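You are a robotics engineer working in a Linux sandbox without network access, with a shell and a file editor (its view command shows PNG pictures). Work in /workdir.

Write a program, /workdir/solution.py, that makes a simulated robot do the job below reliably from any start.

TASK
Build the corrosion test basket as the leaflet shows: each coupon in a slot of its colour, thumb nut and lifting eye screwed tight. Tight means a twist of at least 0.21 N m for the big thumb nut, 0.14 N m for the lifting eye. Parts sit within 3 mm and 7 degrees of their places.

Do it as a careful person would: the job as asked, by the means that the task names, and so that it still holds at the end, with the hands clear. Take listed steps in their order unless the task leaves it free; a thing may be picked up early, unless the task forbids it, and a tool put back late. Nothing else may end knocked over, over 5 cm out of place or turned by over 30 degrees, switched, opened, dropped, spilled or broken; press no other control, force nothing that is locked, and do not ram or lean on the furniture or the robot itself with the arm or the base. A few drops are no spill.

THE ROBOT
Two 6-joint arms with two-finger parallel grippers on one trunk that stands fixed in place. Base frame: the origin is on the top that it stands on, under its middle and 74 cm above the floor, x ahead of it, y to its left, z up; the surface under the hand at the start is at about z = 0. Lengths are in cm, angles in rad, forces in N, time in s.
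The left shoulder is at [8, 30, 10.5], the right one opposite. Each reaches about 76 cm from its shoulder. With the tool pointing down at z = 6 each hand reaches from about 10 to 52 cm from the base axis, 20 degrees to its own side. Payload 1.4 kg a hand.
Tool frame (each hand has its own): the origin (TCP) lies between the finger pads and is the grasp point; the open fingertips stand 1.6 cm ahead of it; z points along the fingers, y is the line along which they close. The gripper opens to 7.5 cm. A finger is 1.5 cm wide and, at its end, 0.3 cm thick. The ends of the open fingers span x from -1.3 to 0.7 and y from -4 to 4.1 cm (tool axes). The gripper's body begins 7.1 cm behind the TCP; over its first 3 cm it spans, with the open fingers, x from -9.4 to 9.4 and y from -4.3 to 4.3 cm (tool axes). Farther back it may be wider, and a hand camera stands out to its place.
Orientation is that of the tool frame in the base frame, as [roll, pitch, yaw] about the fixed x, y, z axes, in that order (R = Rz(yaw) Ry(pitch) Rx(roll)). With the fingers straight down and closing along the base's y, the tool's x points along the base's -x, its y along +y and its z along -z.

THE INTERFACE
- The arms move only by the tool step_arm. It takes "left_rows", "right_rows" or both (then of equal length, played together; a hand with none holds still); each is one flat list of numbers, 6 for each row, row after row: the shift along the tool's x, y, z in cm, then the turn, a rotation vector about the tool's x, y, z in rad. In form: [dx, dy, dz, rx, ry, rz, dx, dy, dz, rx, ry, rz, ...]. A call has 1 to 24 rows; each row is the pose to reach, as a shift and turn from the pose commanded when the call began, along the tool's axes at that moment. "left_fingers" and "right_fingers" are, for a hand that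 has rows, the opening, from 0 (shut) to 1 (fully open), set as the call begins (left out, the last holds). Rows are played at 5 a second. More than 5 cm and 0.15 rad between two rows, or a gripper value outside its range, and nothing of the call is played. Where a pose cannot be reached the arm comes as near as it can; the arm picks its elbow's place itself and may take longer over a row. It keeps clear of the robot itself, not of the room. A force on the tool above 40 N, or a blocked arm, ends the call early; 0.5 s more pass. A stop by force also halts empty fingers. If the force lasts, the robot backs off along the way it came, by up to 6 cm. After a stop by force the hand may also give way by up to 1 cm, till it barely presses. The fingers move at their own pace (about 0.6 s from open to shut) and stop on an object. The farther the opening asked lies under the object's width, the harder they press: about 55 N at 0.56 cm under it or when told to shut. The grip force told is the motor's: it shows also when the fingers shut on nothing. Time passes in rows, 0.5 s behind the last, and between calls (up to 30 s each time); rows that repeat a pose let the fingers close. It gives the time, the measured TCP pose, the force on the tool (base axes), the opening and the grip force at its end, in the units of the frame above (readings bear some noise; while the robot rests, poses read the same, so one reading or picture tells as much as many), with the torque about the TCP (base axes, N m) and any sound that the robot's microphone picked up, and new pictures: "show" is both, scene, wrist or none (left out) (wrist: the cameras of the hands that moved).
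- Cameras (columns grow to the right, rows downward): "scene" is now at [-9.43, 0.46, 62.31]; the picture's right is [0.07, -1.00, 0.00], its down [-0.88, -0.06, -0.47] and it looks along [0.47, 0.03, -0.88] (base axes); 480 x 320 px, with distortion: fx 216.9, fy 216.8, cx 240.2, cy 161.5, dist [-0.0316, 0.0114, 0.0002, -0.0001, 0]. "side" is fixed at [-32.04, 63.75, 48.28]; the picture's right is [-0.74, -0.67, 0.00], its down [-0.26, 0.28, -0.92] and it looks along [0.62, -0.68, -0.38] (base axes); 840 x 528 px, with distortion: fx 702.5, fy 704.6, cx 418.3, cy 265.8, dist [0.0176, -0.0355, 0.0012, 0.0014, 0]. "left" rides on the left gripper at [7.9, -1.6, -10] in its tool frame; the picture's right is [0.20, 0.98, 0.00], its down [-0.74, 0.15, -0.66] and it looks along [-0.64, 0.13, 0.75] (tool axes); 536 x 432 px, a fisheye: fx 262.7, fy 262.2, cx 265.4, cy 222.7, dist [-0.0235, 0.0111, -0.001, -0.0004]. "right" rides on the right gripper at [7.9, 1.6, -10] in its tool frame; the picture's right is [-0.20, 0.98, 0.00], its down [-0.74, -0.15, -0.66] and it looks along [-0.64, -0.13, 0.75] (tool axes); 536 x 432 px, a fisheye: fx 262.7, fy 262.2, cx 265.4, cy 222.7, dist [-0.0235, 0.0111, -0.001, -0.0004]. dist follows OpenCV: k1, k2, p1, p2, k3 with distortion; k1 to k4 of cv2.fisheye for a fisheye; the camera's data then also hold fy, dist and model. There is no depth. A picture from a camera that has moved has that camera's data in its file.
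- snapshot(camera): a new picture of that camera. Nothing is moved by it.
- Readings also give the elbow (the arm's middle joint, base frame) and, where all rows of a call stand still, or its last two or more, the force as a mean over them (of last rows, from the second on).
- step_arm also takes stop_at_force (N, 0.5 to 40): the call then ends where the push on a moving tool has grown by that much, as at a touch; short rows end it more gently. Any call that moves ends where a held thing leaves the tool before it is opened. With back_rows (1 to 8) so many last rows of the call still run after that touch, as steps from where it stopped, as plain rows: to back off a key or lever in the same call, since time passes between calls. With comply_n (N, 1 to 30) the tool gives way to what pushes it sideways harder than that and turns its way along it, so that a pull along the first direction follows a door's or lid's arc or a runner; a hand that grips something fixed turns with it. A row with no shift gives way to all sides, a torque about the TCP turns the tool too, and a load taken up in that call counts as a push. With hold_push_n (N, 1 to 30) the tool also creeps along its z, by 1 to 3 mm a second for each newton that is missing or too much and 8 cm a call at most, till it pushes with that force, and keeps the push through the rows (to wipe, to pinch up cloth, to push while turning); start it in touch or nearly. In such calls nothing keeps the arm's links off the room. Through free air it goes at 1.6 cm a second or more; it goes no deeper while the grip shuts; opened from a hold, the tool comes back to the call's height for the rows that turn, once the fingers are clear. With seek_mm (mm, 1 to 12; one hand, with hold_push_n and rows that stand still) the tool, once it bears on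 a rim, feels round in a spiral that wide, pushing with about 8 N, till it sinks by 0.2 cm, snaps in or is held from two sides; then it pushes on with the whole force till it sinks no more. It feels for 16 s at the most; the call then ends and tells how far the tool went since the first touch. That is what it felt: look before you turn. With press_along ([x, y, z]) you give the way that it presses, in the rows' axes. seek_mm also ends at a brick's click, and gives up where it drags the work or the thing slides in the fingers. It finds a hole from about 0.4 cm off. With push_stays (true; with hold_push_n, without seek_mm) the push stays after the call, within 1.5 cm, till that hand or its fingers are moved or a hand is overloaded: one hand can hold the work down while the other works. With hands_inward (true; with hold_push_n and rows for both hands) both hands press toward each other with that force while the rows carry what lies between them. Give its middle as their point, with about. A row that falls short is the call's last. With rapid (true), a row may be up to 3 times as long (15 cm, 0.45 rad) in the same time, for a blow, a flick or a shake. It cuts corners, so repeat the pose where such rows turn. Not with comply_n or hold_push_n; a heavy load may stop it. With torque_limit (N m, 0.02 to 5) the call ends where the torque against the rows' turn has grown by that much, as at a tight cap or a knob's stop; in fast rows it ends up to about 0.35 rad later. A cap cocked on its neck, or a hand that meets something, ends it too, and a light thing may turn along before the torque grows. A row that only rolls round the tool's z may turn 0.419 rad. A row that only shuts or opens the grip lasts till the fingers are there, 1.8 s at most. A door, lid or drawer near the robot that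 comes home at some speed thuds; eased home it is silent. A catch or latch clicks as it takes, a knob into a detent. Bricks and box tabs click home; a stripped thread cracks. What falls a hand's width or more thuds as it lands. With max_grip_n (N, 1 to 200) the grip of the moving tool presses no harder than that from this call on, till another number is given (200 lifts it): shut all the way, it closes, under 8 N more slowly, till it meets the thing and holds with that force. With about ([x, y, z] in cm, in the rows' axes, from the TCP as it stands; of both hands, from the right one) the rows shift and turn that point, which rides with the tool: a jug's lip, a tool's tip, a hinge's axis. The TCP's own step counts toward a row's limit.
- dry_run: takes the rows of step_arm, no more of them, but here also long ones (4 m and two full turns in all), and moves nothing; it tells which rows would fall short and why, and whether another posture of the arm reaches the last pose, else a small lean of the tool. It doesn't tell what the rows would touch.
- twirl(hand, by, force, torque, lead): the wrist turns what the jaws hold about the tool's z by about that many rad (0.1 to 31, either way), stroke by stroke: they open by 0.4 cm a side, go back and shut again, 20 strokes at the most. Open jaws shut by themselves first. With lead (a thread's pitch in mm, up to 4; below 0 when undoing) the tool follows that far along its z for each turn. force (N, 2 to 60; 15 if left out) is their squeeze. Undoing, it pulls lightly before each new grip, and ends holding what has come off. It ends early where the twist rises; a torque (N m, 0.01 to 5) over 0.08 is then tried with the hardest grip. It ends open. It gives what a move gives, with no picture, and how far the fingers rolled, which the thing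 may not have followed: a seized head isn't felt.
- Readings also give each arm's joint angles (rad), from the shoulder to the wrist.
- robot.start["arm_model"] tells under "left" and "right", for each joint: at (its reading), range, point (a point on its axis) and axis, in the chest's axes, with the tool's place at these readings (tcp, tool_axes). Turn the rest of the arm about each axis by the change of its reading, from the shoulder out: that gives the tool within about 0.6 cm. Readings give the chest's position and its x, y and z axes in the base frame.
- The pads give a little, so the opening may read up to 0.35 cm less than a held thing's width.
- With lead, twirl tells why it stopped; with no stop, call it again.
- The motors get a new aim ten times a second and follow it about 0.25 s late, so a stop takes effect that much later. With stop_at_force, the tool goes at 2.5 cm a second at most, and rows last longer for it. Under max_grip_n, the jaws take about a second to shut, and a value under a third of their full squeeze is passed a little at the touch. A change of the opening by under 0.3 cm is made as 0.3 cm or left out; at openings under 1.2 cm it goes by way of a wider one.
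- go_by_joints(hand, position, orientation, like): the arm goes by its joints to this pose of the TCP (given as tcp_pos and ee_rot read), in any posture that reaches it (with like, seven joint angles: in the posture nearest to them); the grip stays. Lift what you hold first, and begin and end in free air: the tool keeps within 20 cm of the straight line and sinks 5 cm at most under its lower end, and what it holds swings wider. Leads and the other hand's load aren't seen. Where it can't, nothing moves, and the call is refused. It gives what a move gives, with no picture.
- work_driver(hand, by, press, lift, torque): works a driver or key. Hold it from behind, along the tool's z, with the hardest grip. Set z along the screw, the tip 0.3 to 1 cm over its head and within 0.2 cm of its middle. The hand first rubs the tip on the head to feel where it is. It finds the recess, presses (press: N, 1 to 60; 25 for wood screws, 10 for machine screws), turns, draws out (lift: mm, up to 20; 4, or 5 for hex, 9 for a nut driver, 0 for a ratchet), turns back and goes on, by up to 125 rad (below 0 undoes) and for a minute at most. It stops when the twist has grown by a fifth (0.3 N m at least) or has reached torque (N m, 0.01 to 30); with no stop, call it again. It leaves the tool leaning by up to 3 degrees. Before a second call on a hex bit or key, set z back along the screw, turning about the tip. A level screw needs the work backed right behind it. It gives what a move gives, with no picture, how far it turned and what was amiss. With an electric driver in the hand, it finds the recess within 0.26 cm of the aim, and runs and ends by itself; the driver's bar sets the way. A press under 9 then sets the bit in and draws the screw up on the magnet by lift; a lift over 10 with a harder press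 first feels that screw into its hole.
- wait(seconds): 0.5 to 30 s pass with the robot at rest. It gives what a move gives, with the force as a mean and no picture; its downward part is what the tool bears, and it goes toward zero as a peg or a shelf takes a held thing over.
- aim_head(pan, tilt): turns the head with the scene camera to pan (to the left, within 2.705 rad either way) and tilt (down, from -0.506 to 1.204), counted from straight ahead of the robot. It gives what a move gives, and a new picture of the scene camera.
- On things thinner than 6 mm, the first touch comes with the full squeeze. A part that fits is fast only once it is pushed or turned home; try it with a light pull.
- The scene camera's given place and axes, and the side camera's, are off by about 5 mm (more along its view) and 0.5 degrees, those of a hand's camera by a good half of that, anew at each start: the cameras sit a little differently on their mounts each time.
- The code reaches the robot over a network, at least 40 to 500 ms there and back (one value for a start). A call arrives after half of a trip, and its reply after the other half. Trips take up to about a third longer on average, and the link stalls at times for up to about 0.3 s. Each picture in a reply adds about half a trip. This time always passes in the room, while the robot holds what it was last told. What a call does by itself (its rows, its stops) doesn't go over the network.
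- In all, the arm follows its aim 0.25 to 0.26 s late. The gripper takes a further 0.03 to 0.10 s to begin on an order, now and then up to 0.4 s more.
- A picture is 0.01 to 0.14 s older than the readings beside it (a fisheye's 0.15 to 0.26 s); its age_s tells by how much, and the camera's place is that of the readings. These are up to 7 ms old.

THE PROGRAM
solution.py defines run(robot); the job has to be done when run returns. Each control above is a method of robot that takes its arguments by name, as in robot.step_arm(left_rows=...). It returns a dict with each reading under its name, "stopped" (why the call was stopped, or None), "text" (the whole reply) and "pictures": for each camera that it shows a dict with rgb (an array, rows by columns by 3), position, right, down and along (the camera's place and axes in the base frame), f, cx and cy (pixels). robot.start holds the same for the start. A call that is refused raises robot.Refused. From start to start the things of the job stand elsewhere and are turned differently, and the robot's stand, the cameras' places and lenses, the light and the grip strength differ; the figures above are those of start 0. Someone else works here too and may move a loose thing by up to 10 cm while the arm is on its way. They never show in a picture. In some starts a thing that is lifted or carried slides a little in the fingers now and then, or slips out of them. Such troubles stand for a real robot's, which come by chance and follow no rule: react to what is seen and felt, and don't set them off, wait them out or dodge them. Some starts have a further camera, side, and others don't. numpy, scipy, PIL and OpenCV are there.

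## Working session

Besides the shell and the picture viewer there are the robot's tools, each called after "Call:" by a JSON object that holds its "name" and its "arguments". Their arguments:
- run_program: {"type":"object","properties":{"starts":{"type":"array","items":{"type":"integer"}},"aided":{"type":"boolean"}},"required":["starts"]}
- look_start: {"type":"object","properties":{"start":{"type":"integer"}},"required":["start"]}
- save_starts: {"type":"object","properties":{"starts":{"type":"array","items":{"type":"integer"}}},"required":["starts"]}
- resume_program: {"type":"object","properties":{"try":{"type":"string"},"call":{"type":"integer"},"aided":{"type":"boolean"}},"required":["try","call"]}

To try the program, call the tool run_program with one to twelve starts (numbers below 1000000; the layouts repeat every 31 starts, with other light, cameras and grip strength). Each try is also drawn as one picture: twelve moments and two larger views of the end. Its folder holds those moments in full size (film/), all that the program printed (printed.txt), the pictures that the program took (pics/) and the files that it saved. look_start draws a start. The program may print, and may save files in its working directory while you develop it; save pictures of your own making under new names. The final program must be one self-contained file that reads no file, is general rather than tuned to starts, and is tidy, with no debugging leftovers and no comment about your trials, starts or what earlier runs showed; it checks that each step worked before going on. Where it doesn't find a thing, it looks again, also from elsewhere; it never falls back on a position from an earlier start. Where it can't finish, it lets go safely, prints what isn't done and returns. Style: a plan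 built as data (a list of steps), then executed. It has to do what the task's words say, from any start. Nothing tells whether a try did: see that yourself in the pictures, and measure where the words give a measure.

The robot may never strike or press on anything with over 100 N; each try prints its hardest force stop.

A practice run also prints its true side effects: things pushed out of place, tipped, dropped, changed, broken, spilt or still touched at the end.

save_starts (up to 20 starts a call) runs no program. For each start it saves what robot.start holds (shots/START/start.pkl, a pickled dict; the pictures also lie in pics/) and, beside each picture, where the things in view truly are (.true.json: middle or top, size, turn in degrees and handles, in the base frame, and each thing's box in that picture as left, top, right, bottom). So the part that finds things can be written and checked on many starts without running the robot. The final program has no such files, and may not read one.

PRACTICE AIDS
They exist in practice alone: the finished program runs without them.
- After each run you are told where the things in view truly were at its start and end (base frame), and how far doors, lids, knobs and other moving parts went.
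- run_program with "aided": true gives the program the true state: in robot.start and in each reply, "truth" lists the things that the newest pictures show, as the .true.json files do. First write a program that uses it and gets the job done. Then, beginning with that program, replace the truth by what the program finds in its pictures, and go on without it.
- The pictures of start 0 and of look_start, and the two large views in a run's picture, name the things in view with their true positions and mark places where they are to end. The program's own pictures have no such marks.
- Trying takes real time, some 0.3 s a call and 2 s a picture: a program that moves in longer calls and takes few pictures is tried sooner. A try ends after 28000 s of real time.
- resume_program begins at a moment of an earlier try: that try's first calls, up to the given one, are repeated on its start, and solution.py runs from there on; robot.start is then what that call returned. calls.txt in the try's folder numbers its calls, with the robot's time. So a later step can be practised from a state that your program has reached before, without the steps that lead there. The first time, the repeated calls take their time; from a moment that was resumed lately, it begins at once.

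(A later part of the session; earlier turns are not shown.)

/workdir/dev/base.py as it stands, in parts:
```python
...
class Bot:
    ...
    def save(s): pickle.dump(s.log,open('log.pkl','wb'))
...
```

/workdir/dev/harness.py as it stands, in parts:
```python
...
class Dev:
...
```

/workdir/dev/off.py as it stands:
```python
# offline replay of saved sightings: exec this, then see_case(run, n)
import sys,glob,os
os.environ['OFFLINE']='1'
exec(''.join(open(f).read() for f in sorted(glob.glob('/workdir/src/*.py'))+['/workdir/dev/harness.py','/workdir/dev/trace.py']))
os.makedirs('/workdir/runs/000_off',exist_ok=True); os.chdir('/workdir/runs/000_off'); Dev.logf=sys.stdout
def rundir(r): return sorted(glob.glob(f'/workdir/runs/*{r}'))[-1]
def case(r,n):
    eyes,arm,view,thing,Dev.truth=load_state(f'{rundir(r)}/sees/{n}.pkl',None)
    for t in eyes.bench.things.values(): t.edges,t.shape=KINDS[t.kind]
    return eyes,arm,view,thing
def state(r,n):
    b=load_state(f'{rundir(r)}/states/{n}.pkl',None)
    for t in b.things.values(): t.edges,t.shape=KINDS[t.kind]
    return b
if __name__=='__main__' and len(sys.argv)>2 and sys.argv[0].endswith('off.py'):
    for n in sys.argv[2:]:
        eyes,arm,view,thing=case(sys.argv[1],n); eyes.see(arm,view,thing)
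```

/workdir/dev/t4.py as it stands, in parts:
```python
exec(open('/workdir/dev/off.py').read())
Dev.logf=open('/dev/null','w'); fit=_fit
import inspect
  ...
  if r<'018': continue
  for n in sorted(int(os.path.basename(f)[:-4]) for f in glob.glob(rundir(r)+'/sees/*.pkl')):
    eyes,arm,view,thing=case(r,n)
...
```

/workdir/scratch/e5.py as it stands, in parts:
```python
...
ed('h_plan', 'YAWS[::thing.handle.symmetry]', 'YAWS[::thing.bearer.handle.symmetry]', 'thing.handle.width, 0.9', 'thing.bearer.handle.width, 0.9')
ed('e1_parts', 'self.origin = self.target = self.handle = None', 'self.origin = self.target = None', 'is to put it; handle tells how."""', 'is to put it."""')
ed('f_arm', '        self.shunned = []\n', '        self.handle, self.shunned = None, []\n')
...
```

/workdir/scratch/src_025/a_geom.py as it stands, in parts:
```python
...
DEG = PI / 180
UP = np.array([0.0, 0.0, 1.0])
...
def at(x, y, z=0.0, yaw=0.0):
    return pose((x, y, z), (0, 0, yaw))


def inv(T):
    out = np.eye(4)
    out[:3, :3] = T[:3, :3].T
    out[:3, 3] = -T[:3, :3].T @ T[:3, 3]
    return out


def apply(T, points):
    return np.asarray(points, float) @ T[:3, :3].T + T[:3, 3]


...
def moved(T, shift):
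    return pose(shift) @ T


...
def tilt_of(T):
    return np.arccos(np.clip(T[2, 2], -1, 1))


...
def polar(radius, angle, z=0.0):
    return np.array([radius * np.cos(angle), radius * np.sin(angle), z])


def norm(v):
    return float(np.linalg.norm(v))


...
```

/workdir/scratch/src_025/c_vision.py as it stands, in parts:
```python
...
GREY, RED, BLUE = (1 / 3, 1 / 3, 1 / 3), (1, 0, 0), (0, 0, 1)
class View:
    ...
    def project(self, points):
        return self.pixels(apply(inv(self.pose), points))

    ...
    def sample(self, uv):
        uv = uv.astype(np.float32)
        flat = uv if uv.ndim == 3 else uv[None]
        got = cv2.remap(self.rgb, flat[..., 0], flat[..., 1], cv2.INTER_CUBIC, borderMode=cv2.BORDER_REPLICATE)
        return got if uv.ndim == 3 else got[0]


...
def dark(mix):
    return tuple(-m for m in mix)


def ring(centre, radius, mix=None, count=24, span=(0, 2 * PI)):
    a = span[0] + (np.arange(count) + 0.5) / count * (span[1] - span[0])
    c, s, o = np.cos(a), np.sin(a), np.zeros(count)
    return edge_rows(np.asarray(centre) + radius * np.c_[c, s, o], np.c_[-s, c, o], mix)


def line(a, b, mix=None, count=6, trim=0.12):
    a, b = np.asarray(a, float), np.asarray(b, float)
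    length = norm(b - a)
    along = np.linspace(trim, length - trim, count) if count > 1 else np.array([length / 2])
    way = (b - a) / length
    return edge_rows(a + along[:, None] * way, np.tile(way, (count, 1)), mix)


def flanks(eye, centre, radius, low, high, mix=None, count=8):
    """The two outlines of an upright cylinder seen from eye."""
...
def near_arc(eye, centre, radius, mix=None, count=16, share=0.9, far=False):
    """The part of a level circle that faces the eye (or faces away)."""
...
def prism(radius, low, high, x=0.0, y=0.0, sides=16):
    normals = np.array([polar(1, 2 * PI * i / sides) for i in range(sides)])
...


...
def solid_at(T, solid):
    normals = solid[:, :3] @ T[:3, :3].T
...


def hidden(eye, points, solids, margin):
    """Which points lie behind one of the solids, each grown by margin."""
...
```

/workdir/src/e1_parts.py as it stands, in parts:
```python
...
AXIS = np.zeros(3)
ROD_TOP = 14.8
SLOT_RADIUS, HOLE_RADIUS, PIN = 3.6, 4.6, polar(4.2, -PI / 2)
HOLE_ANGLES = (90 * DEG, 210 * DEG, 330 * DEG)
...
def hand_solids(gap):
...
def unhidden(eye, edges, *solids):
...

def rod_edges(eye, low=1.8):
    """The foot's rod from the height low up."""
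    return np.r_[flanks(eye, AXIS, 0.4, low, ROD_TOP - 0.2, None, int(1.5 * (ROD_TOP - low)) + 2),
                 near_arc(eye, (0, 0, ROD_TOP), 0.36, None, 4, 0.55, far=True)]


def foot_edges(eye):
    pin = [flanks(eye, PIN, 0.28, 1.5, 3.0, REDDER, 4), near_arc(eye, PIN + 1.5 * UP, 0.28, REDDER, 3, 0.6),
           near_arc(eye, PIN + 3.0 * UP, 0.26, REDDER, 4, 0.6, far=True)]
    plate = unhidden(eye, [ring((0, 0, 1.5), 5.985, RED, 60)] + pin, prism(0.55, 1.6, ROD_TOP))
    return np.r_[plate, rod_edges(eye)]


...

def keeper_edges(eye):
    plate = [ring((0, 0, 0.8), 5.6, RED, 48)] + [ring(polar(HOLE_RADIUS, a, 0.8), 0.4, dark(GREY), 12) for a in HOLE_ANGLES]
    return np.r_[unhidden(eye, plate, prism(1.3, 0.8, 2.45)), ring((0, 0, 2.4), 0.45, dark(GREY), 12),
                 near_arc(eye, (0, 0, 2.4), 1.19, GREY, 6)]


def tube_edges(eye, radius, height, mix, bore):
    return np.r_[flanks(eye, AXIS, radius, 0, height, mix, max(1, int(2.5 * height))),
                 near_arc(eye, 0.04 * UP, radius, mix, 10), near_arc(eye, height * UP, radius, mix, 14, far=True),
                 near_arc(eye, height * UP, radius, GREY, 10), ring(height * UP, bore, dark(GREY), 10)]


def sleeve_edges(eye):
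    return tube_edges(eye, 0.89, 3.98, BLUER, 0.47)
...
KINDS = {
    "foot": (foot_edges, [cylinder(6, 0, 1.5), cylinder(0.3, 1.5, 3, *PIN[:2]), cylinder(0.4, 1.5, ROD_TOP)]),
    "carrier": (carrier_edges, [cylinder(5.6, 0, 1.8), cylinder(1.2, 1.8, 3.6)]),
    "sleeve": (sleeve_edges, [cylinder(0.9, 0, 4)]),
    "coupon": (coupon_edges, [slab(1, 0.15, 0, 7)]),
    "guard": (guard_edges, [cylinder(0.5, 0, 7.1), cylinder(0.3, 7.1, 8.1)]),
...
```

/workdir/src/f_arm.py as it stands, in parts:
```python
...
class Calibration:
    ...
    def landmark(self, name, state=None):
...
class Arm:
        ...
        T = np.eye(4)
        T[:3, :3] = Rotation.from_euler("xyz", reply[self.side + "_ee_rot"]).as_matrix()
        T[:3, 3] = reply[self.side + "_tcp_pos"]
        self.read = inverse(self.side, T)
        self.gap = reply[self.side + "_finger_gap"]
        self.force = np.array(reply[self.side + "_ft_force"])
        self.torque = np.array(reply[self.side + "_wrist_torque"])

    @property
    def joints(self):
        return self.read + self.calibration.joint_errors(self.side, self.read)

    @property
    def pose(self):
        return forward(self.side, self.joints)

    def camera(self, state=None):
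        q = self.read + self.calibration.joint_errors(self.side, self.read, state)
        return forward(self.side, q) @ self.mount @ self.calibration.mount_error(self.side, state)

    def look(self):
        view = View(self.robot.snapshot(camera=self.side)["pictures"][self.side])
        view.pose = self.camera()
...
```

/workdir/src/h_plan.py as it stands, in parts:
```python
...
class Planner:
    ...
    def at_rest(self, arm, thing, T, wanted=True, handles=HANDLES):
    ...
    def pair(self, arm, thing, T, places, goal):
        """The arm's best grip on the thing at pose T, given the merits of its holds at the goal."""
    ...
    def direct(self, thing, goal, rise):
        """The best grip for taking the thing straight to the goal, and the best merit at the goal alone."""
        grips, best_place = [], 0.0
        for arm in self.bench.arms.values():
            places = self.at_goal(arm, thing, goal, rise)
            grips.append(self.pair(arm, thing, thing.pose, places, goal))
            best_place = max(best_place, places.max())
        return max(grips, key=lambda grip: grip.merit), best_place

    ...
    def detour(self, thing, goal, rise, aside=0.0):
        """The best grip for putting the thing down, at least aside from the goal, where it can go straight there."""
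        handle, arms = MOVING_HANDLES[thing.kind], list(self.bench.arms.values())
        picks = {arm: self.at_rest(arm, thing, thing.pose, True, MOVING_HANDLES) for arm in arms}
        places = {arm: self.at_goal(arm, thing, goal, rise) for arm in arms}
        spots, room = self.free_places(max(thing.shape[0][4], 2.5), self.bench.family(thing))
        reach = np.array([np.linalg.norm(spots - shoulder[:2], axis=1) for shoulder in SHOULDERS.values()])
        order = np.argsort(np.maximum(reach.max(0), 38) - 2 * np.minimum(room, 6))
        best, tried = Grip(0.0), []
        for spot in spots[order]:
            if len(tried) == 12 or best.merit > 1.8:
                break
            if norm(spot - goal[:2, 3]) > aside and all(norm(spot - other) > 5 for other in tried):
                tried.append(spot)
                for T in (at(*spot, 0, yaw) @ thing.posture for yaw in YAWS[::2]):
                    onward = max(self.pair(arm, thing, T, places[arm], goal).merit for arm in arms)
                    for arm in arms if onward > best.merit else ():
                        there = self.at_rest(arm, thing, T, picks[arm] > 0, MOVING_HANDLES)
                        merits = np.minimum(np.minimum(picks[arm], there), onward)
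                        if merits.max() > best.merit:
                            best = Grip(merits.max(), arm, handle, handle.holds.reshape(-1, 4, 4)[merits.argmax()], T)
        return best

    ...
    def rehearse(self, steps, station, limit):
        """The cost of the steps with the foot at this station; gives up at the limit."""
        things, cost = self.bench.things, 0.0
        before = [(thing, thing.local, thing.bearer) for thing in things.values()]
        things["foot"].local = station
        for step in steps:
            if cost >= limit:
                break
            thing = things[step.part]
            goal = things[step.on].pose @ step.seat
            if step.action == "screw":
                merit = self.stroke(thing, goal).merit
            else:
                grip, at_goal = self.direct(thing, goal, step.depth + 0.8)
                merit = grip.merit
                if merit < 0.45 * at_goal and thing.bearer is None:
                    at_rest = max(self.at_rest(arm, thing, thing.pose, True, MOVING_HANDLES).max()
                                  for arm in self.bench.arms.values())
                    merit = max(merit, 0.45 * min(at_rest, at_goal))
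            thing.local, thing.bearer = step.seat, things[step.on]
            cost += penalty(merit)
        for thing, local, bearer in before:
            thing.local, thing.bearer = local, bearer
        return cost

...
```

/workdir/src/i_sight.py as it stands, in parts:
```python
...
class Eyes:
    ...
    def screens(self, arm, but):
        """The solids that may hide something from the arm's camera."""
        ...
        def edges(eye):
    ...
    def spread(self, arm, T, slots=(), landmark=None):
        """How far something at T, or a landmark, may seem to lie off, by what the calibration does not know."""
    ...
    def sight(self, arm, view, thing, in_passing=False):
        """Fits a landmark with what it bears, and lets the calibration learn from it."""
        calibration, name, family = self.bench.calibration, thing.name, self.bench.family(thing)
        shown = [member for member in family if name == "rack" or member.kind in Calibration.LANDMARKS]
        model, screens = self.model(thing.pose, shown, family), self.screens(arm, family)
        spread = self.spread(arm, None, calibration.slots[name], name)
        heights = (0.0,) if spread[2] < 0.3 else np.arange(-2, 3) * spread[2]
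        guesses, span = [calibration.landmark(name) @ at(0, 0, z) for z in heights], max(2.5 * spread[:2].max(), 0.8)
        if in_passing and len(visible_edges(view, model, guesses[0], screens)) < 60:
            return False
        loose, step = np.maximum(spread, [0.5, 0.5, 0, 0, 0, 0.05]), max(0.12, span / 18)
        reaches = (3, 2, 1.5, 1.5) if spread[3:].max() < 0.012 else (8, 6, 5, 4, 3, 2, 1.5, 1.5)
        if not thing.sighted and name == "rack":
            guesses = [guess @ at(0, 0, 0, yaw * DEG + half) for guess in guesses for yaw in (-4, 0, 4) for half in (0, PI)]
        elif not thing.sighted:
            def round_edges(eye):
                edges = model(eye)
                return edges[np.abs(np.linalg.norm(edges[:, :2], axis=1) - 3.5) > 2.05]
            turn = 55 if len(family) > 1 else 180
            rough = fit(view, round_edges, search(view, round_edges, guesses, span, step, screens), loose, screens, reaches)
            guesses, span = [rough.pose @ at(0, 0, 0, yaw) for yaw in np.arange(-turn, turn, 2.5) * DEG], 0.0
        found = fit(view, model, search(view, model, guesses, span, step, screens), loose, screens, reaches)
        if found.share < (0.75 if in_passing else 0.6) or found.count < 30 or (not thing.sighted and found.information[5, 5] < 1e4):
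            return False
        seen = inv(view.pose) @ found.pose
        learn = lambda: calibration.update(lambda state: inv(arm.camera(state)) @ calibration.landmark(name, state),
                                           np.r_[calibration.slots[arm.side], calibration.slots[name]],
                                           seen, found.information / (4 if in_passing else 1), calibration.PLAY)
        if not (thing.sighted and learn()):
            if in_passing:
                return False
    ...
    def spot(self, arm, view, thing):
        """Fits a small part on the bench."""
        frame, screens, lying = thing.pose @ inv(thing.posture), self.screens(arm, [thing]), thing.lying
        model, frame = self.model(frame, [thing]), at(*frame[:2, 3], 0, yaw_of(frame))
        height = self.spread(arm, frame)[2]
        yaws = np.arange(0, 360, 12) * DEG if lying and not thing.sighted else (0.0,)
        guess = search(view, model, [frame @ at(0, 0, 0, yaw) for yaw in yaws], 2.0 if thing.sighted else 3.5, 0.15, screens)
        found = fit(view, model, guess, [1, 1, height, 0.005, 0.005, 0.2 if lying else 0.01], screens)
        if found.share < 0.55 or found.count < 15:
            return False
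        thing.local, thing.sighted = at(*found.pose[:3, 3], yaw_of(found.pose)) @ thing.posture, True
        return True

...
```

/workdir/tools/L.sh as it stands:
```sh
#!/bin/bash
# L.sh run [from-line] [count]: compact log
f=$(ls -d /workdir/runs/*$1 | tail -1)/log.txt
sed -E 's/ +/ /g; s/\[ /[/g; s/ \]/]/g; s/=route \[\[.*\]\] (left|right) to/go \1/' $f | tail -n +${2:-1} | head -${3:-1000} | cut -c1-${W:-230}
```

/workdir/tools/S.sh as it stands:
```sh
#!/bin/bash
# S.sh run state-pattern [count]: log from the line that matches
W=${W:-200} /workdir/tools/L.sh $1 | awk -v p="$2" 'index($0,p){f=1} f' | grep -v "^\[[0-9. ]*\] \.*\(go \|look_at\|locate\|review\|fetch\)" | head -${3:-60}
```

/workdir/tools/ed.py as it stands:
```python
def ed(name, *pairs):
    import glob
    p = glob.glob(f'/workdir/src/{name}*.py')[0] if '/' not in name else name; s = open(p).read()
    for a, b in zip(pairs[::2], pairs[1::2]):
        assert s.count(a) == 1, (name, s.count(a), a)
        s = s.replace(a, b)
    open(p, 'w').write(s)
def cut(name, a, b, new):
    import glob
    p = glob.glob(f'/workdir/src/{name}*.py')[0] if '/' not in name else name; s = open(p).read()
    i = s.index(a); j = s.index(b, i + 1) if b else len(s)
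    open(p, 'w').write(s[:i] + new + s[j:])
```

```bash
cd /workdir; W=190 tools/S.sh 025_start18 "fit eye" 75 | grep -v "settle\|push_to" | head -60; ls runs/025_start18/sees | sort -n | tail -32 | tr '\n' ' '
```

```text
[470 923.5] STATE 470 fit eye
[470 923.5] fit <fit eye>
[471 923.5] ..pick eye grip(1.9 right) foot
[476 943.4] fit181 spot_eye share 0.55 n 36 moved [0.03 0.09 -0.03 0.02 -0.02 0.49]
[476 943.4] ...=see False right eye est [39.22 -2.55 1.38] yaw -128.1 tilt 103.0 TRUE [36.1, -1.4, 0.8] z0 -0.7 yaw -128.0 tilt 104
[478 947.3] fit182 sight_foot share 0.83 n 73 moved [-0.13 -0.18 -0.05 -0.07 -0. -0.3]
[478 947.3] fit183 spot_eye share 0.56 n 36 moved [-0.07 -0.06 -0.25 0.05 -0.09 1.4]
[478 947.3] .....=see True right eye est [39.25 -2.42 1.16] yaw -126.7 tilt 103.0 TRUE [36.1, -1.4, 0.8] z0 -0.7 yaw -128.0 tilt 104
[478 947.3] ..=pick None tcp [36.65 -3.84 8.02] lean 20 gap 7.47 F [0. -0.2 -0.3] lag [1 -10 7 -4 -2 -9]
[479 947.3] ..pick eye grip(2.0 left) None
[485 970.0] fit184 sight_rack share 0.98 n 62 moved [0.14 -0.09 -0.08 0.21 0.03 0.18]
[485 970.0] fit185 spot_eye share 0.67 n 47 moved [-0.01 -0.08 -0.04 0. 0.03 -0.68]
[485 970.0] ...=see True left eye est [39.32 -2.39 1.37] yaw -127.4 tilt 103.0 TRUE [36.1, -1.4, 0.8] z0 -0.7 yaw -128.0 tilt 104
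[488 976.7] ...=fingers None tcp [38.27 -1.58 2.28] lean 23 gap 2.01 F [-0.6 0.6 -0.4] lag [1 -7 6 -7 2 -3]
[489 978.8] ..=pick None tcp [38.1 -1.44 4.93] lean 23 gap 2.01 F [2.3 -1.7 -0.6] lag [2 -9 -11 1 0 -1]
[489 978.8] ..set_down eye
[491 982.3] fit186 in_hand_eye share 0.61 n 35 moved [0.07 0.01 -0.07 0.03 -0.37 -0.02]
[491 982.3] fit187 in_hand_eye share 0.67 n 38 moved [0.04 -0.01 0.04 0.17 0.45 -0.32]
[491 982.3] fit188 in_hand_eye share 0.47 n 27 moved [-0.03 0.05 0.06 -0.06 -1.7 0.54]
[491 982.3] fit189 in_hand_eye share 0.44 n 25 moved [0.01 0.03 0.06 0.07 1.09 0.53]
[491 982.3] ...=see True left eye est [31.84 -0.36 4.08] yaw 150.2 tilt 103.1 inhand [-0.8 0.01 1.28] TRUE [31.6, 1.4, 3.5] z0 1.9 yaw 150.0 tilt 103
[492 985.2] ...let_go eye
[494 987.5] ....=fingers None tcp [32.37 0.7 2.26] lean 23 gap 3.01 F [0.2 -0.7 0.9] lag [1 -8 5 -5 1 -2]
[497 992.5] fit190 sight_rack share 0.94 n 82 moved [0.05 -0.17 -0.11 0.14 0.2 -0.13]
[497 992.5] fit191 sight_foot share 0.75 n 118 moved [0.01 -0. -0.01 -0.13 -0.03 0.01]
[497 992.5] fit192 spot_eye share 0.76 n 53 moved [-0.15 0.01 -0.15 -0.01 -0.07 -0.12]
[497 992.5] ....=see True left eye est [31.85 -0.38 1.26] yaw 149.9 tilt 103.0 TRUE [31.6, 1.3, 0.8] z0 -0.8 yaw 150.0 tilt 104
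[498 992.5] ..pick eye grip(2.0 left) None
[500 997.4] fit193 sight_foot share 0.63 n 59 moved [-0.06 0.05 0.13 0.01 0.24 -0.19]
[500 997.4] fit194 spot_eye share 0.65 n 46 moved [-0.04 -0.07 0.1 -0.04 -0.01 0.97]
[500 997.4] ...=see True left eye est [31.8 -0.36 1.51] yaw 150.9 tilt 103.0 TRUE [31.6, 1.3, 0.8] z0 -0.8 yaw 150.0 tilt 104
[504 1006.6] ...=fingers None tcp [32.01 0.19 2.34] lean 17 gap 2.02 F [-0.9 0. 0.1] lag [4 -2 -4 1 0 -3]
[505 1008.7] ..=pick None tcp [31.99 0.34 4.91] lean 17 gap 2.02 F [0.3 -0.4 -1.3] lag [1 -11 -12 10 5 -3]
[505 1008.7] ..set_down eye
[507 1010.2] fit195 in_hand_eye share 0.61 n 35 moved [-0.05 0.02 -0.01 -0.01 0.71 0.19]
[507 1010.2] fit196 in_hand_eye share 0.68 n 39 moved [-0.16 0.02 0.13 0.05 -0.73 0.26]
[507 1010.2] fit197 in_hand_eye share 0.61 n 34 moved [-0.06 0.05 0.01 -0.05 0.28 0.54]
[507 1010.2] fit198 in_hand_eye share 0.62 n 35 moved [0. 0.04 0.05 -0.01 -0.69 0.55]
[507 1010.2] ...=see True left eye est [31.85 -0.47 4.37] yaw 150.0 tilt 102.3 inhand [-0.86 0.02 0.62] TRUE [31.7, 1.2, 3.7] z0 2.0 yaw 148.0 tilt 103
[508 1013.2] ...let_go eye
[510 1015.5] ....=fingers None tcp [32.05 0.05 2.44] lean 16 gap 3.03 F [-0.4 0.9 0.] lag [2 -6 2 -3 1 -5]
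[513 1021.5] fit199 sight_rack share 0.97 n 87 moved [0.05 -0.12 -0.09 -0.01 0.13 -0.12]
[513 1021.5] fit200 sight_foot share 0.75 n 117 moved [0.01 0. 0. -0.07 0.01 -0.02]
[513 1021.5] fit201 spot_eye share 0.79 n 55 moved [-0.04 0.04 -0.08 0. -0.08 -1.51]
[513 1021.5] ....=see True left eye est [31.84 -0.47 1.33] yaw 148.5 tilt 103.0 TRUE [31.6, 1.2, 0.9] z0 -0.8 yaw 149.0 tilt 104
[514 1021.5] ..pick eye grip(1.9 left) foot
[516 1028.0] fit202 sight_foot share 0.78 n 85 moved [0. -0.03 -0.01 0.06 -0.17 0.22]
[516 1028.0] fit203 spot_eye share 0.63 n 41 moved [-0.12 -0.07 -0.11 0.01 -0.03 1.95]
[516 1028.0] ...=see True left eye est [31.89 -0.52 1.3] yaw 150.4 tilt 103.0 TRUE [31.6, 1.2, 0.9] z0 -0.8 yaw 149.0 tilt 104
[519 1035.0] ...=fingers None tcp [33.49 2.37 1.59] lean 18 gap 3.17 F [1.4 -0.5 0.1] lag [3 1 -11 12 4 -7]
[520 1037.0] ..=pick None tcp [33.33 2.42 4.22] lean 18 gap 3.17 F [0. 0.2 -1.6] lag [3 -11 -11 6 0 -3]
[520 1037.0] .insert eye <fit eye>
[520 1037.0] ..take_aim eye 0.70
[523 1045.4] fit204 in_hand_eye share 0.16 n 9 moved [-0.32 -0.03 -0.08 0.02 -0.3 0.]
[523 1045.4] fit205 in_hand_eye share 0.19 n 10 moved [-0.03 -0.05 0. 0.08 -0.19 -0.01]
[523 1045.4] fit206 in_hand_eye share 0.65 n 37 moved [0.19 0.01 -0. -0.22 1.29 0.46]
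[523 1045.4] fit207 in_hand_eye share 0.63 n 37 moved [-0.02 0.01 0.03 -0.17 2.4 0.94]
[523 1045.4] ...=see True left eye est [19.02 1.59 16.01] yaw -2.6 tilt 1.6 inhand [3.24 0.04 1.23] TRUE [17.6, 1.1, 18.5] z0 16.1 yaw 2.0 tilt 0
[523 1045.4] fit208 sight_foot share 0.54 n 26 moved [0.07 -0.01 -0.1 -0.08 -0.05 -0.04]
[523 1045.4] ...=see False left foot est [18.36 1.58 0.] yaw -123.4 tilt 0.0 TRUE [17.0, 1.3, 7.4] z0 0.0 yaw -123.0 tilt 0
201.pkl 203.pkl 204.pkl 208.pkl 209.pkl 213.pkl 214.pkl 218.pkl 219.pkl 223.pkl 224.pkl 228.pkl 229.pkl 233.pkl 234.pkl 238.pkl 239.pkl 243.pkl 244.pkl 248.pkl 249.pkl 253.pkl 254.pkl 258.pkl 259.pkl 263.pkl 264.pkl 268.pkl 269.pkl 273.pkl 274.pkl 278.pkl 
```

```bash
cd /workdir; python3 tools/fits.py 025_start18 181 183 192 203 206 208 213 218 187 191 193 202
```

```text
(no output)
```

View /workdir/scratch/a.png

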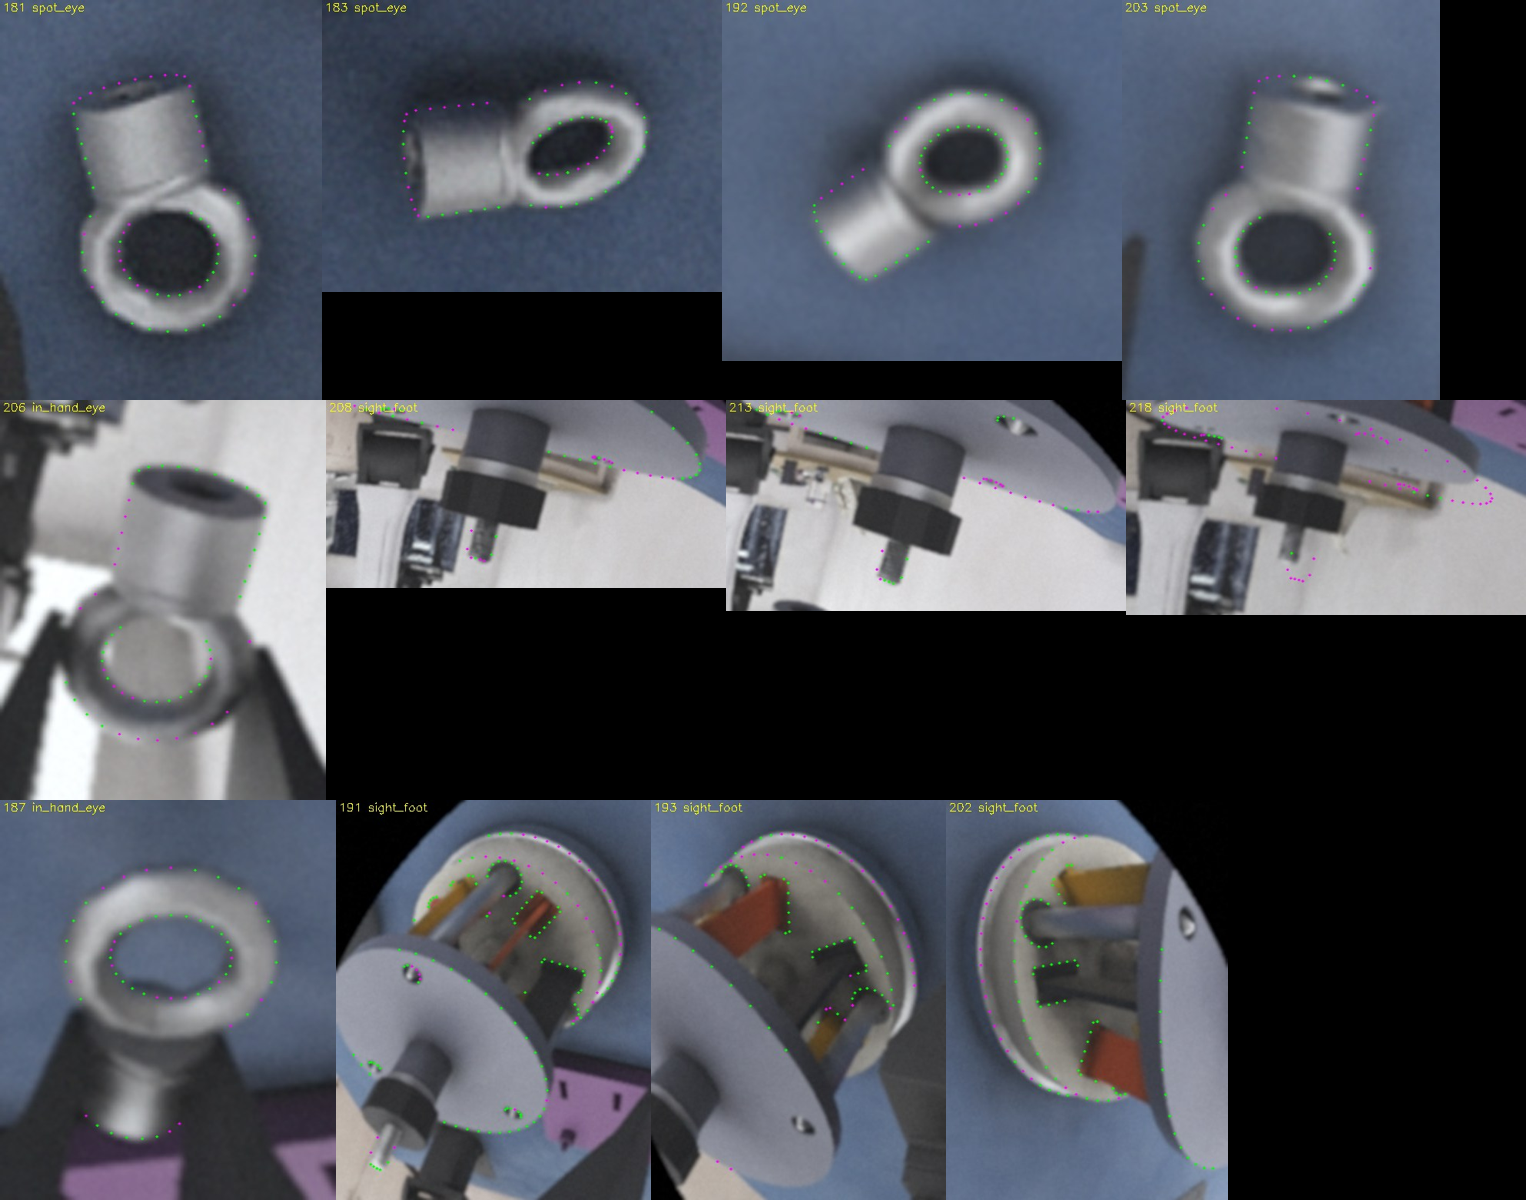

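```bash
cd /workdir; cat > scratch/v.py <<'EOF'
exec(open('/workdir/dev/off.py').read())
ims=[]
for n in (208,213,218):
    eyes,arm,view,thing=case('025_start18',n)
    F=eyes.bench.things['foot'].pose; cam=view.pose[:3,3]; d=cam-F[:3,3]; d[2]=0; print(norm(d),cam[2]); d/=norm(d); side=np.cross(UP,d)
    u,z=np.meshgrid(np.arange(-3,3,.0125),np.arange(21,9,-.0125)); P=F[:3,3]+u[...,None]*side+z[...,None]*UP
    im=view.sample(view.project(P)).clip(0,255).astype(np.uint8).copy()
    for k in range(10,21): cv2.line(im,(0,(21-k)*80),(12,(21-k)*80),(255,0,0),1)
    for k in (-1.2,-.4,.4,1.2): cv2.line(im,(int(240+80*k),440),(int(240+80*k),470),(255,0,0),1)
    ims.append(im)
Image.fromarray(np.hstack(ims)).save('/workdir/scratch/a.png')
EOF
python3 scratch/v.py
```

```text
11.906968261274768 12.344419108330259
12.274914586740339 12.593268938603352
17.39478635372698 12.46778424702021
```

View /workdir/scratch/a.png

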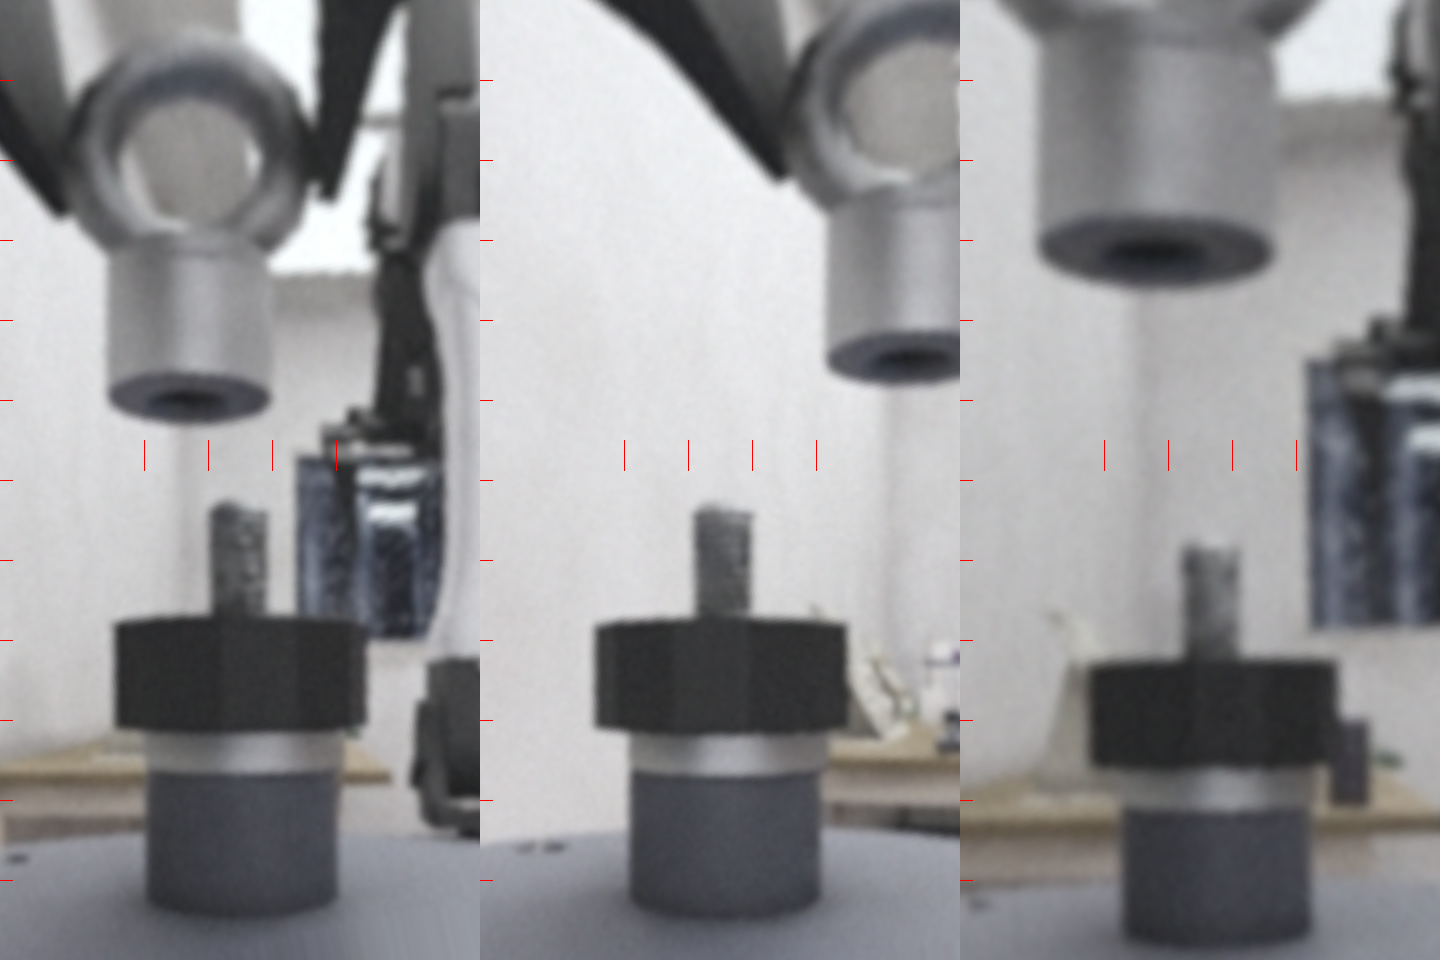

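```bash
cd /workdir; W=190 tools/L.sh 025_start18 | awk '/fit204 /{f=1} f' | grep -v "in_hand" | head -48; sed -n '521,535p' runs/025_start18/calls.txt | cut -c1-200; grep -o '"age_s": [0-9.]*' runs/025_start18/pics/52[3-9]_left.json
```

```text
[523 1045.4] ...=see True left eye est [19.02 1.59 16.01] yaw -2.6 tilt 1.6 inhand [3.24 0.04 1.23] TRUE [17.6, 1.1, 18.5] z0 16.1 yaw 2.0 tilt 0
[523 1045.4] fit208 sight_foot share 0.54 n 26 moved [0.07 -0.01 -0.1 -0.08 -0.05 -0.04]
[523 1045.4] ...=see False left foot est [18.36 1.58 0.] yaw -123.4 tilt 0.0 TRUE [17.0, 1.3, 7.4] z0 0.0 yaw -123.0 tilt 0
[523 1045.4] ...go left [15.92 2.6 19.54] lean 85
[525 1047.5] ...=see True left eye est [16.03 1.54 16.32] yaw -2.8 tilt 2.3 inhand [3.25 0.03 1.17] TRUE [14.7, 1.1, 18.9] z0 16.4 yaw 2.0 tilt 1
[525 1047.5] fit213 sight_foot share 0.48 n 21 moved [0.37 0.37 -0.1 -0.08 -0.31 -1.2]
[525 1047.5] ...=see False left foot est [18.36 1.58 0.] yaw -123.4 tilt 0.0 TRUE [17.0, 1.3, 7.4] z0 0.0 yaw -123.0 tilt 0
[525 1047.5] ...go left [18.42 8.1 19.54] lean 85
[527 1050.2] ...=see True left eye est [18.38 7.12 16.14] yaw -2.5 tilt 2.9 inhand [3.25 0.03 1.16] TRUE [17.0, 6.7, 18.9] z0 16.5 yaw 2.0 tilt 1
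[527 1050.2] fit218 sight_foot share 0.14 n 10 moved [-0.1 -0.07 -0.05 0.23 0.01 -3.37]
[527 1050.2] ...=see False left foot est [18.36 1.58 0.] yaw -123.4 tilt 0.0 TRUE [17.0, 1.3, 7.4] z0 0.0 yaw -123.0 tilt 0
[527 1050.2] TROUBLE the foot is not where it was
[527 1050.2] recover <fit eye>
[527 1050.2] fit <fit eye>
[527 1050.2] .fetch <fit eye>
[527 1050.2] .insert eye <fit eye>
[527 1050.2] ..take_aim eye 0.70
[527 1050.2] ...go left [18.91 2.59 19.7] lean 87
[529 1052.8] ...=see True left eye est [18.72 1.52 16.08] yaw -3.0 tilt 1.0 inhand [3.25 0.03 1.14] TRUE [17.5, 1.2, 18.6] z0 16.2 yaw 1.0 tilt 2
[529 1052.8] fit223 sight_foot share 0.40 n 19 moved [0.03 -0.11 -0.05 -0.35 -0.2 0.19]
[529 1052.8] ...=see False left foot est [18.36 1.58 0.] yaw -123.4 tilt 0.0 TRUE [17.0, 1.3, 7.4] z0 0.0 yaw -123.0 tilt 0
[529 1052.8] ...go left [15.91 2.59 21.1] lean 87
[531 1055.0] ...=see True left eye est [15.8 1.45 17.73] yaw -3.0 tilt 1.0 inhand [3.26 0.01 1.1] TRUE [14.5, 1.0, 20.3] z0 17.8 yaw 1.0 tilt 2
[531 1055.0] fit228 sight_foot share 0.61 n 14 moved [0.28 0.31 -0.1 -0.09 -0.19 -1.44]
[531 1055.0] ...=see False left foot est [18.36 1.58 0.] yaw -123.4 tilt 0.0 TRUE [17.0, 1.3, 7.4] z0 0.0 yaw -123.0 tilt 0
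[531 1055.0] ...go left [23.91 2.59 19.7] lean 87
[533 1057.7] ...=see True left eye est [23.81 1.54 15.9] yaw -2.2 tilt 1.2 inhand [3.27 0.02 1.08] TRUE [22.5, 1.1, 18.5] z0 16.0 yaw 2.0 tilt 2
[533 1057.7] fit233 sight_foot share 0.59 n 24 moved [0.07 -0.01 -0.07 0.04 0.07 1.34]
[533 1057.7] ...=see False left foot est [18.36 1.58 0.] yaw -123.4 tilt 0.0 TRUE [17.0, 1.3, 7.4] z0 0.0 yaw -123.0 tilt 0
[533 1057.7] TROUBLE the foot is not where it was
[533 1057.7] recover <fit eye>
[533 1057.7] fit <fit eye>
[533 1057.7] .fetch <fit eye>
[533 1057.7] .insert eye <fit eye>
[533 1057.7] ..take_aim eye 0.70
[533 1057.7] ...go left [18.93 2.54 19.7] lean 88
[535 1060.0] ...=see True left eye est [19.08 1.59 16.47] yaw -3.1 tilt 0.8 inhand [3.3 -0.02 1.] TRUE [17.8, 1.1, 19.1] z0 16.6 yaw 1.0 tilt 3
[535 1060.0] fit238 sight_foot share 0.53 n 18 moved [-0.11 -0.19 -0.02 -0.25 0.16 2.19]
[535 1060.0] ...=see False left foot est [18.36 1.58 0.] yaw -123.4 tilt 0.0 TRUE [17.0, 1.3, 7.4] z0 0.0 yaw -123.0 tilt 0
[535 1060.0] ...go left [15.93 2.54 21.1] lean 88
[537 1062.2] ...=see True left eye est [15.89 1.8 17.46] yaw -3.0 tilt 2.4 inhand [3.32 -0.04 0.92] TRUE [14.6, 1.2, 20.0] z0 17.6 yaw 1.0 tilt 3
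[537 1062.2] fit243 sight_foot share 0.58 n 14 moved [0.06 -0.17 0.01 -0.19 -0.35 -1.36]
[537 1062.2] ...=see False left foot est [18.36 1.58 0.] yaw -123.4 tilt 0.0 TRUE [17.0, 1.3, 7.4] z0 0.0 yaw -123.0 tilt 0
[537 1062.2] ...go left [23.93 2.54 19.7] lean 88
[539 1064.9] ...=see True left eye est [23.88 1.69 16.12] yaw -2.5 tilt 2.5 inhand [3.33 -0.04 0.89] TRUE [22.5, 1.0, 18.8] z0 16.3 yaw 1.0 tilt 3
[539 1064.9] fit248 sight_foot share 0.55 n 17 moved [-0.27 -0.07 -0.1 -0. -0.09 -1.64]
[539 1064.9] ...=see False left foot est [18.36 1.58 0.] yaw -123.4 tilt 0.0 TRUE [17.0, 1.3, 7.4] z0 0.0 yaw -123.0 tilt 0
[539 1064.9] TROUBLE the foot is not where it was
521 1042.6 s step_arm
522 1045.4 s step_arm
523 1045.6 s snapshot
524 1047.5 s step_arm
525 1047.7 s snapshot
526 1050.2 s step_arm
527 1050.4 s snapshot
528 1052.8 s step_arm
529 1053.0 s snapshot
530 1055.0 s step_arm
531 1055.1 s snapshot
532 1057.7 s step_arm
533 1057.8 s snapshot
534 1060.0 s step_arm
535 1060.2 s snapshotgrep: runs/025_start18/pics/52[3-9]_left.json: No such file or directory
```

```bash
cd /workdir; cat > scratch/e6.py <<'EOF'
from ed import *
cut('e1_parts', 'def rod_edges', 'def foot_edges', '''def rod_edges(eye):
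    return np.r_[flanks(eye, AXIS, 0.4, 1.8, 11.5, None, 16), flanks(eye, AXIS, 0.365, 12.0, ROD_TOP - 0.1, None, 10),
                 near_arc(eye, (0, 0, ROD_TOP), 0.34, None, 4, 0.55, far=True)]


''')
cut('e1_parts', 'def keeper_edges', 'def tube_edges', '''def keeper_edges(eye):
    """From low down it is not seen against the bench, and its holes do not show."""
    low = eye[2] < 0.6 * norm(eye[:2])
    plate = [ring((0, 0, 0.8), 5.6, None if low else RED, 48)]
    if low:
        hub = [flanks(eye, AXIS, 1.19, 0.9, 2.4, None, 8), near_arc(eye, 0.8 * UP, 1.19, None, 12)]
    else:
        plate += [ring(polar(HOLE_RADIUS, a, 0.8), 0.4, dark(GREY), 12) for a in HOLE_ANGLES]
        hub = [ring((0, 0, 2.4), 0.45, dark(GREY), 12), near_arc(eye, (0, 0, 2.4), 1.19, GREY, 6)]
    return np.concatenate([unhidden(eye, plate, prism(1.3, 0.8, 2.45))] + hub)


''')
ed('i_sight', '''        heights = (0.0,) if spread[2] < 0.3 else np.arange(-2, 3) * spread[2]
        guesses, span = [calibration.landmark(name) @ at(0, 0, z) for z in heights], max(2.5 * spread[:2].max(), 0.8)
''', '''        heights = np.array([0, -1, 1, -2, 2]) * max(spread[2], 0.2)
        guesses, span = [calibration.landmark(name) @ at(0, 0, z) for z in heights], max(2.5 * spread[:2].max(), 0.8)
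''', 'np.maximum(spread, [0.5, 0.5, 0, 0, 0, 0.05])', 'np.maximum(spread, [0.5, 0.5, 0.25, 0, 0, 0.05])',
'if found.share < 0.55 or found.count < 15:', 'if found.share < (0.42 if thing.kind == "eye" else 0.55) or found.count < 15:')
ed('e1_parts', '''    @property
    def middle(self):''', '''    @property
    def grounded(self):
        """Its pose without the error in the height at which it was seen on the bench."""
        return self.pose if self.bearer else moved(self.pose, -(self.pose @ inv(self.posture))[2, 3] * UP)

    @property
    def middle(self):''')
ed('h_plan', 'self.pair(arm, thing, thing.pose, places, goal)', 'self.pair(arm, thing, thing.grounded, places, goal)',
 'picks = {arm: self.at_rest(arm, thing, thing.pose, True', 'picks = {arm: self.at_rest(arm, thing, thing.grounded, True',
 'max(self.at_rest(arm, thing, thing.pose, True', 'max(self.at_rest(arm, thing, thing.grounded, True')
ed('/workdir/dev/off.py', "    for t in eyes.bench.things.values(): t.edges,t.shape=KINDS[t.kind]\n", "    for t in eyes.bench.things.values(): t.edges,t.shape=KINDS[t.kind]\n    for a in eyes.bench.arms.values(): a.__dict__.setdefault('shunned',[])\n")
EOF
PYTHONPATH=tools python3 scratch/e6.py; python3 dev/off.py 025_start18 208 213 218 223 228 233 238 243 248 253 | grep fit | cut -c1-150; python3 tools/fits.py 000_off 1-9
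```

```text
[ 523    0.0]   fit1 sight_foot share 0.88 n 59 moved [-0.08 -0.15  0.11 -0.28 -0.26 -0.  ]
[ 525    0.0]   fit2 sight_foot share 0.85 n 52 moved [-0.11 -0.23  0.1  -0.21 -0.36 -0.  ]
[ 527    0.0]   fit3 sight_foot share 0.83 n 63 moved [ 0.28  0.03 -0.15 -1.05 -0.15 -0.01]
[ 529    0.0]   fit4 sight_foot share 0.85 n 55 moved [ 0.07 -0.06 -0.05 -0.39 -0.31  0.01]
[ 531    0.0]   fit5 sight_foot share 0.88 n 30 moved [ 0.1   0.08 -0.1  -0.14 -0.35 -0.  ]
[ 533    0.0]   fit6 sight_foot share 0.73 n 33 moved [ 0.04 -0.12 -0.04 -0.54 -0.18 -0.  ]
[ 535    0.0]   fit7 sight_foot share 0.75 n 36 moved [ 0.12  0.04 -0.1  -0.35 -0.2   0.  ]
[ 537    0.0]   fit8 sight_foot share 0.87 n 33 moved [ 0.03 -0.09  0.04 -0.12 -0.39 -0.  ]
[ 539    0.0]   fit9 sight_foot share 0.80 n 33 moved [-0.28 -0.16 -0.03 -0.65 -0.07 -0.  ]
[ 541    0.0]   fit10 sight_foot share 0.78 n 28 moved [-0.01 -0.05  0.13 -0.51 -0.18  0.  ]
```

View /workdir/scratch/a.png

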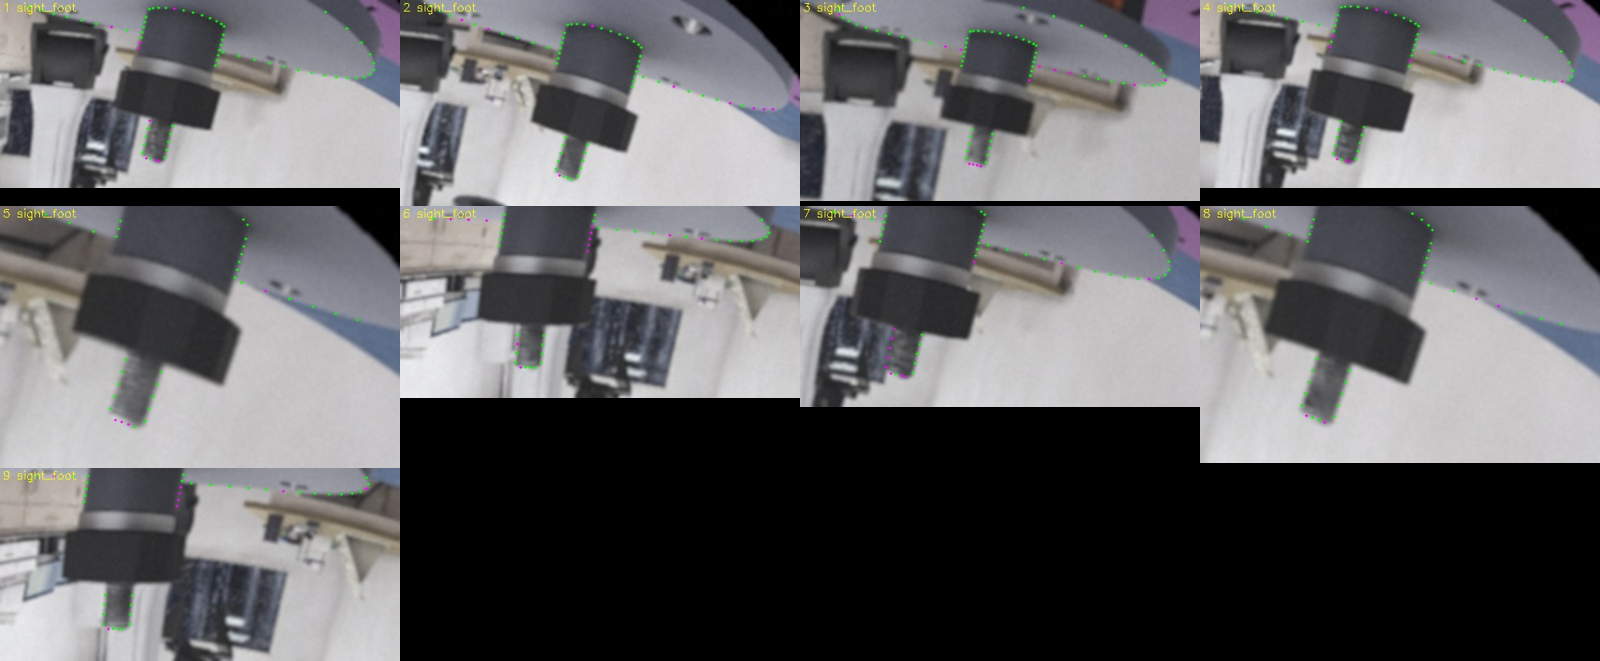

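```bash
cd /workdir; sed -i 's/or found.count < 30 or/or found.count < 25 or/' src/i_sight.py; cat > scratch/v.py <<'EOF'
exec(open('/workdir/dev/off.py').read())
Dev.logf=open('/dev/null','w')
ims=[]
for r in ('025_start0','025_start18'):
  for n in sorted(int(os.path.basename(f)[:-4]) for f in glob.glob(rundir(r)+'/sees/*.pkl')):
    eyes,arm,view,thing=case(r,n)
    if thing.kind=='coupon' and thing.bearer is arm:
        e=thing.edges(apply(inv(thing.pose),view.pose[:3,3])); P=apply(thing.pose,e[:,:3]); uv=view.project(P)
        h=hidden(view.pose[:3,3],P,[solid_at(arm.pose,s) for s in hand_solids(arm.gap)],.12); h2=hidden(view.pose[:3,3],P,eyes.screens(arm,[thing]),.12)
        im=view.rgb.astype(np.uint8).copy(); im=cv2.resize(im[0:260,170:370],None,fx=1.8,fy=1.8,interpolation=cv2.INTER_CUBIC)
        for p,a,b in zip(uv,h,h2): cv2.circle(im,tuple(((p-[170,0]+.5)*1.8).astype(int).tolist()),1,(255,0,255) if a else (255,255,0) if b else (0,255,0),-1)
        cv2.putText(im,f'{r[-2:]} {n} lean {180-tilt_of(arm.pose)/DEG:.0f}',(3,14),0,.5,(255,255,0),1); ims.append(im)
ims=ims[:15]; ims+=[ims[0]*0]*(-len(ims)%5)
Image.fromarray(np.vstack([np.hstack(ims[i:i+5]) for i in range(0,len(ims),5)])).save('/workdir/scratch/a.png')
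EOF
python3 scratch/v.py
```

```text
(no output)
```

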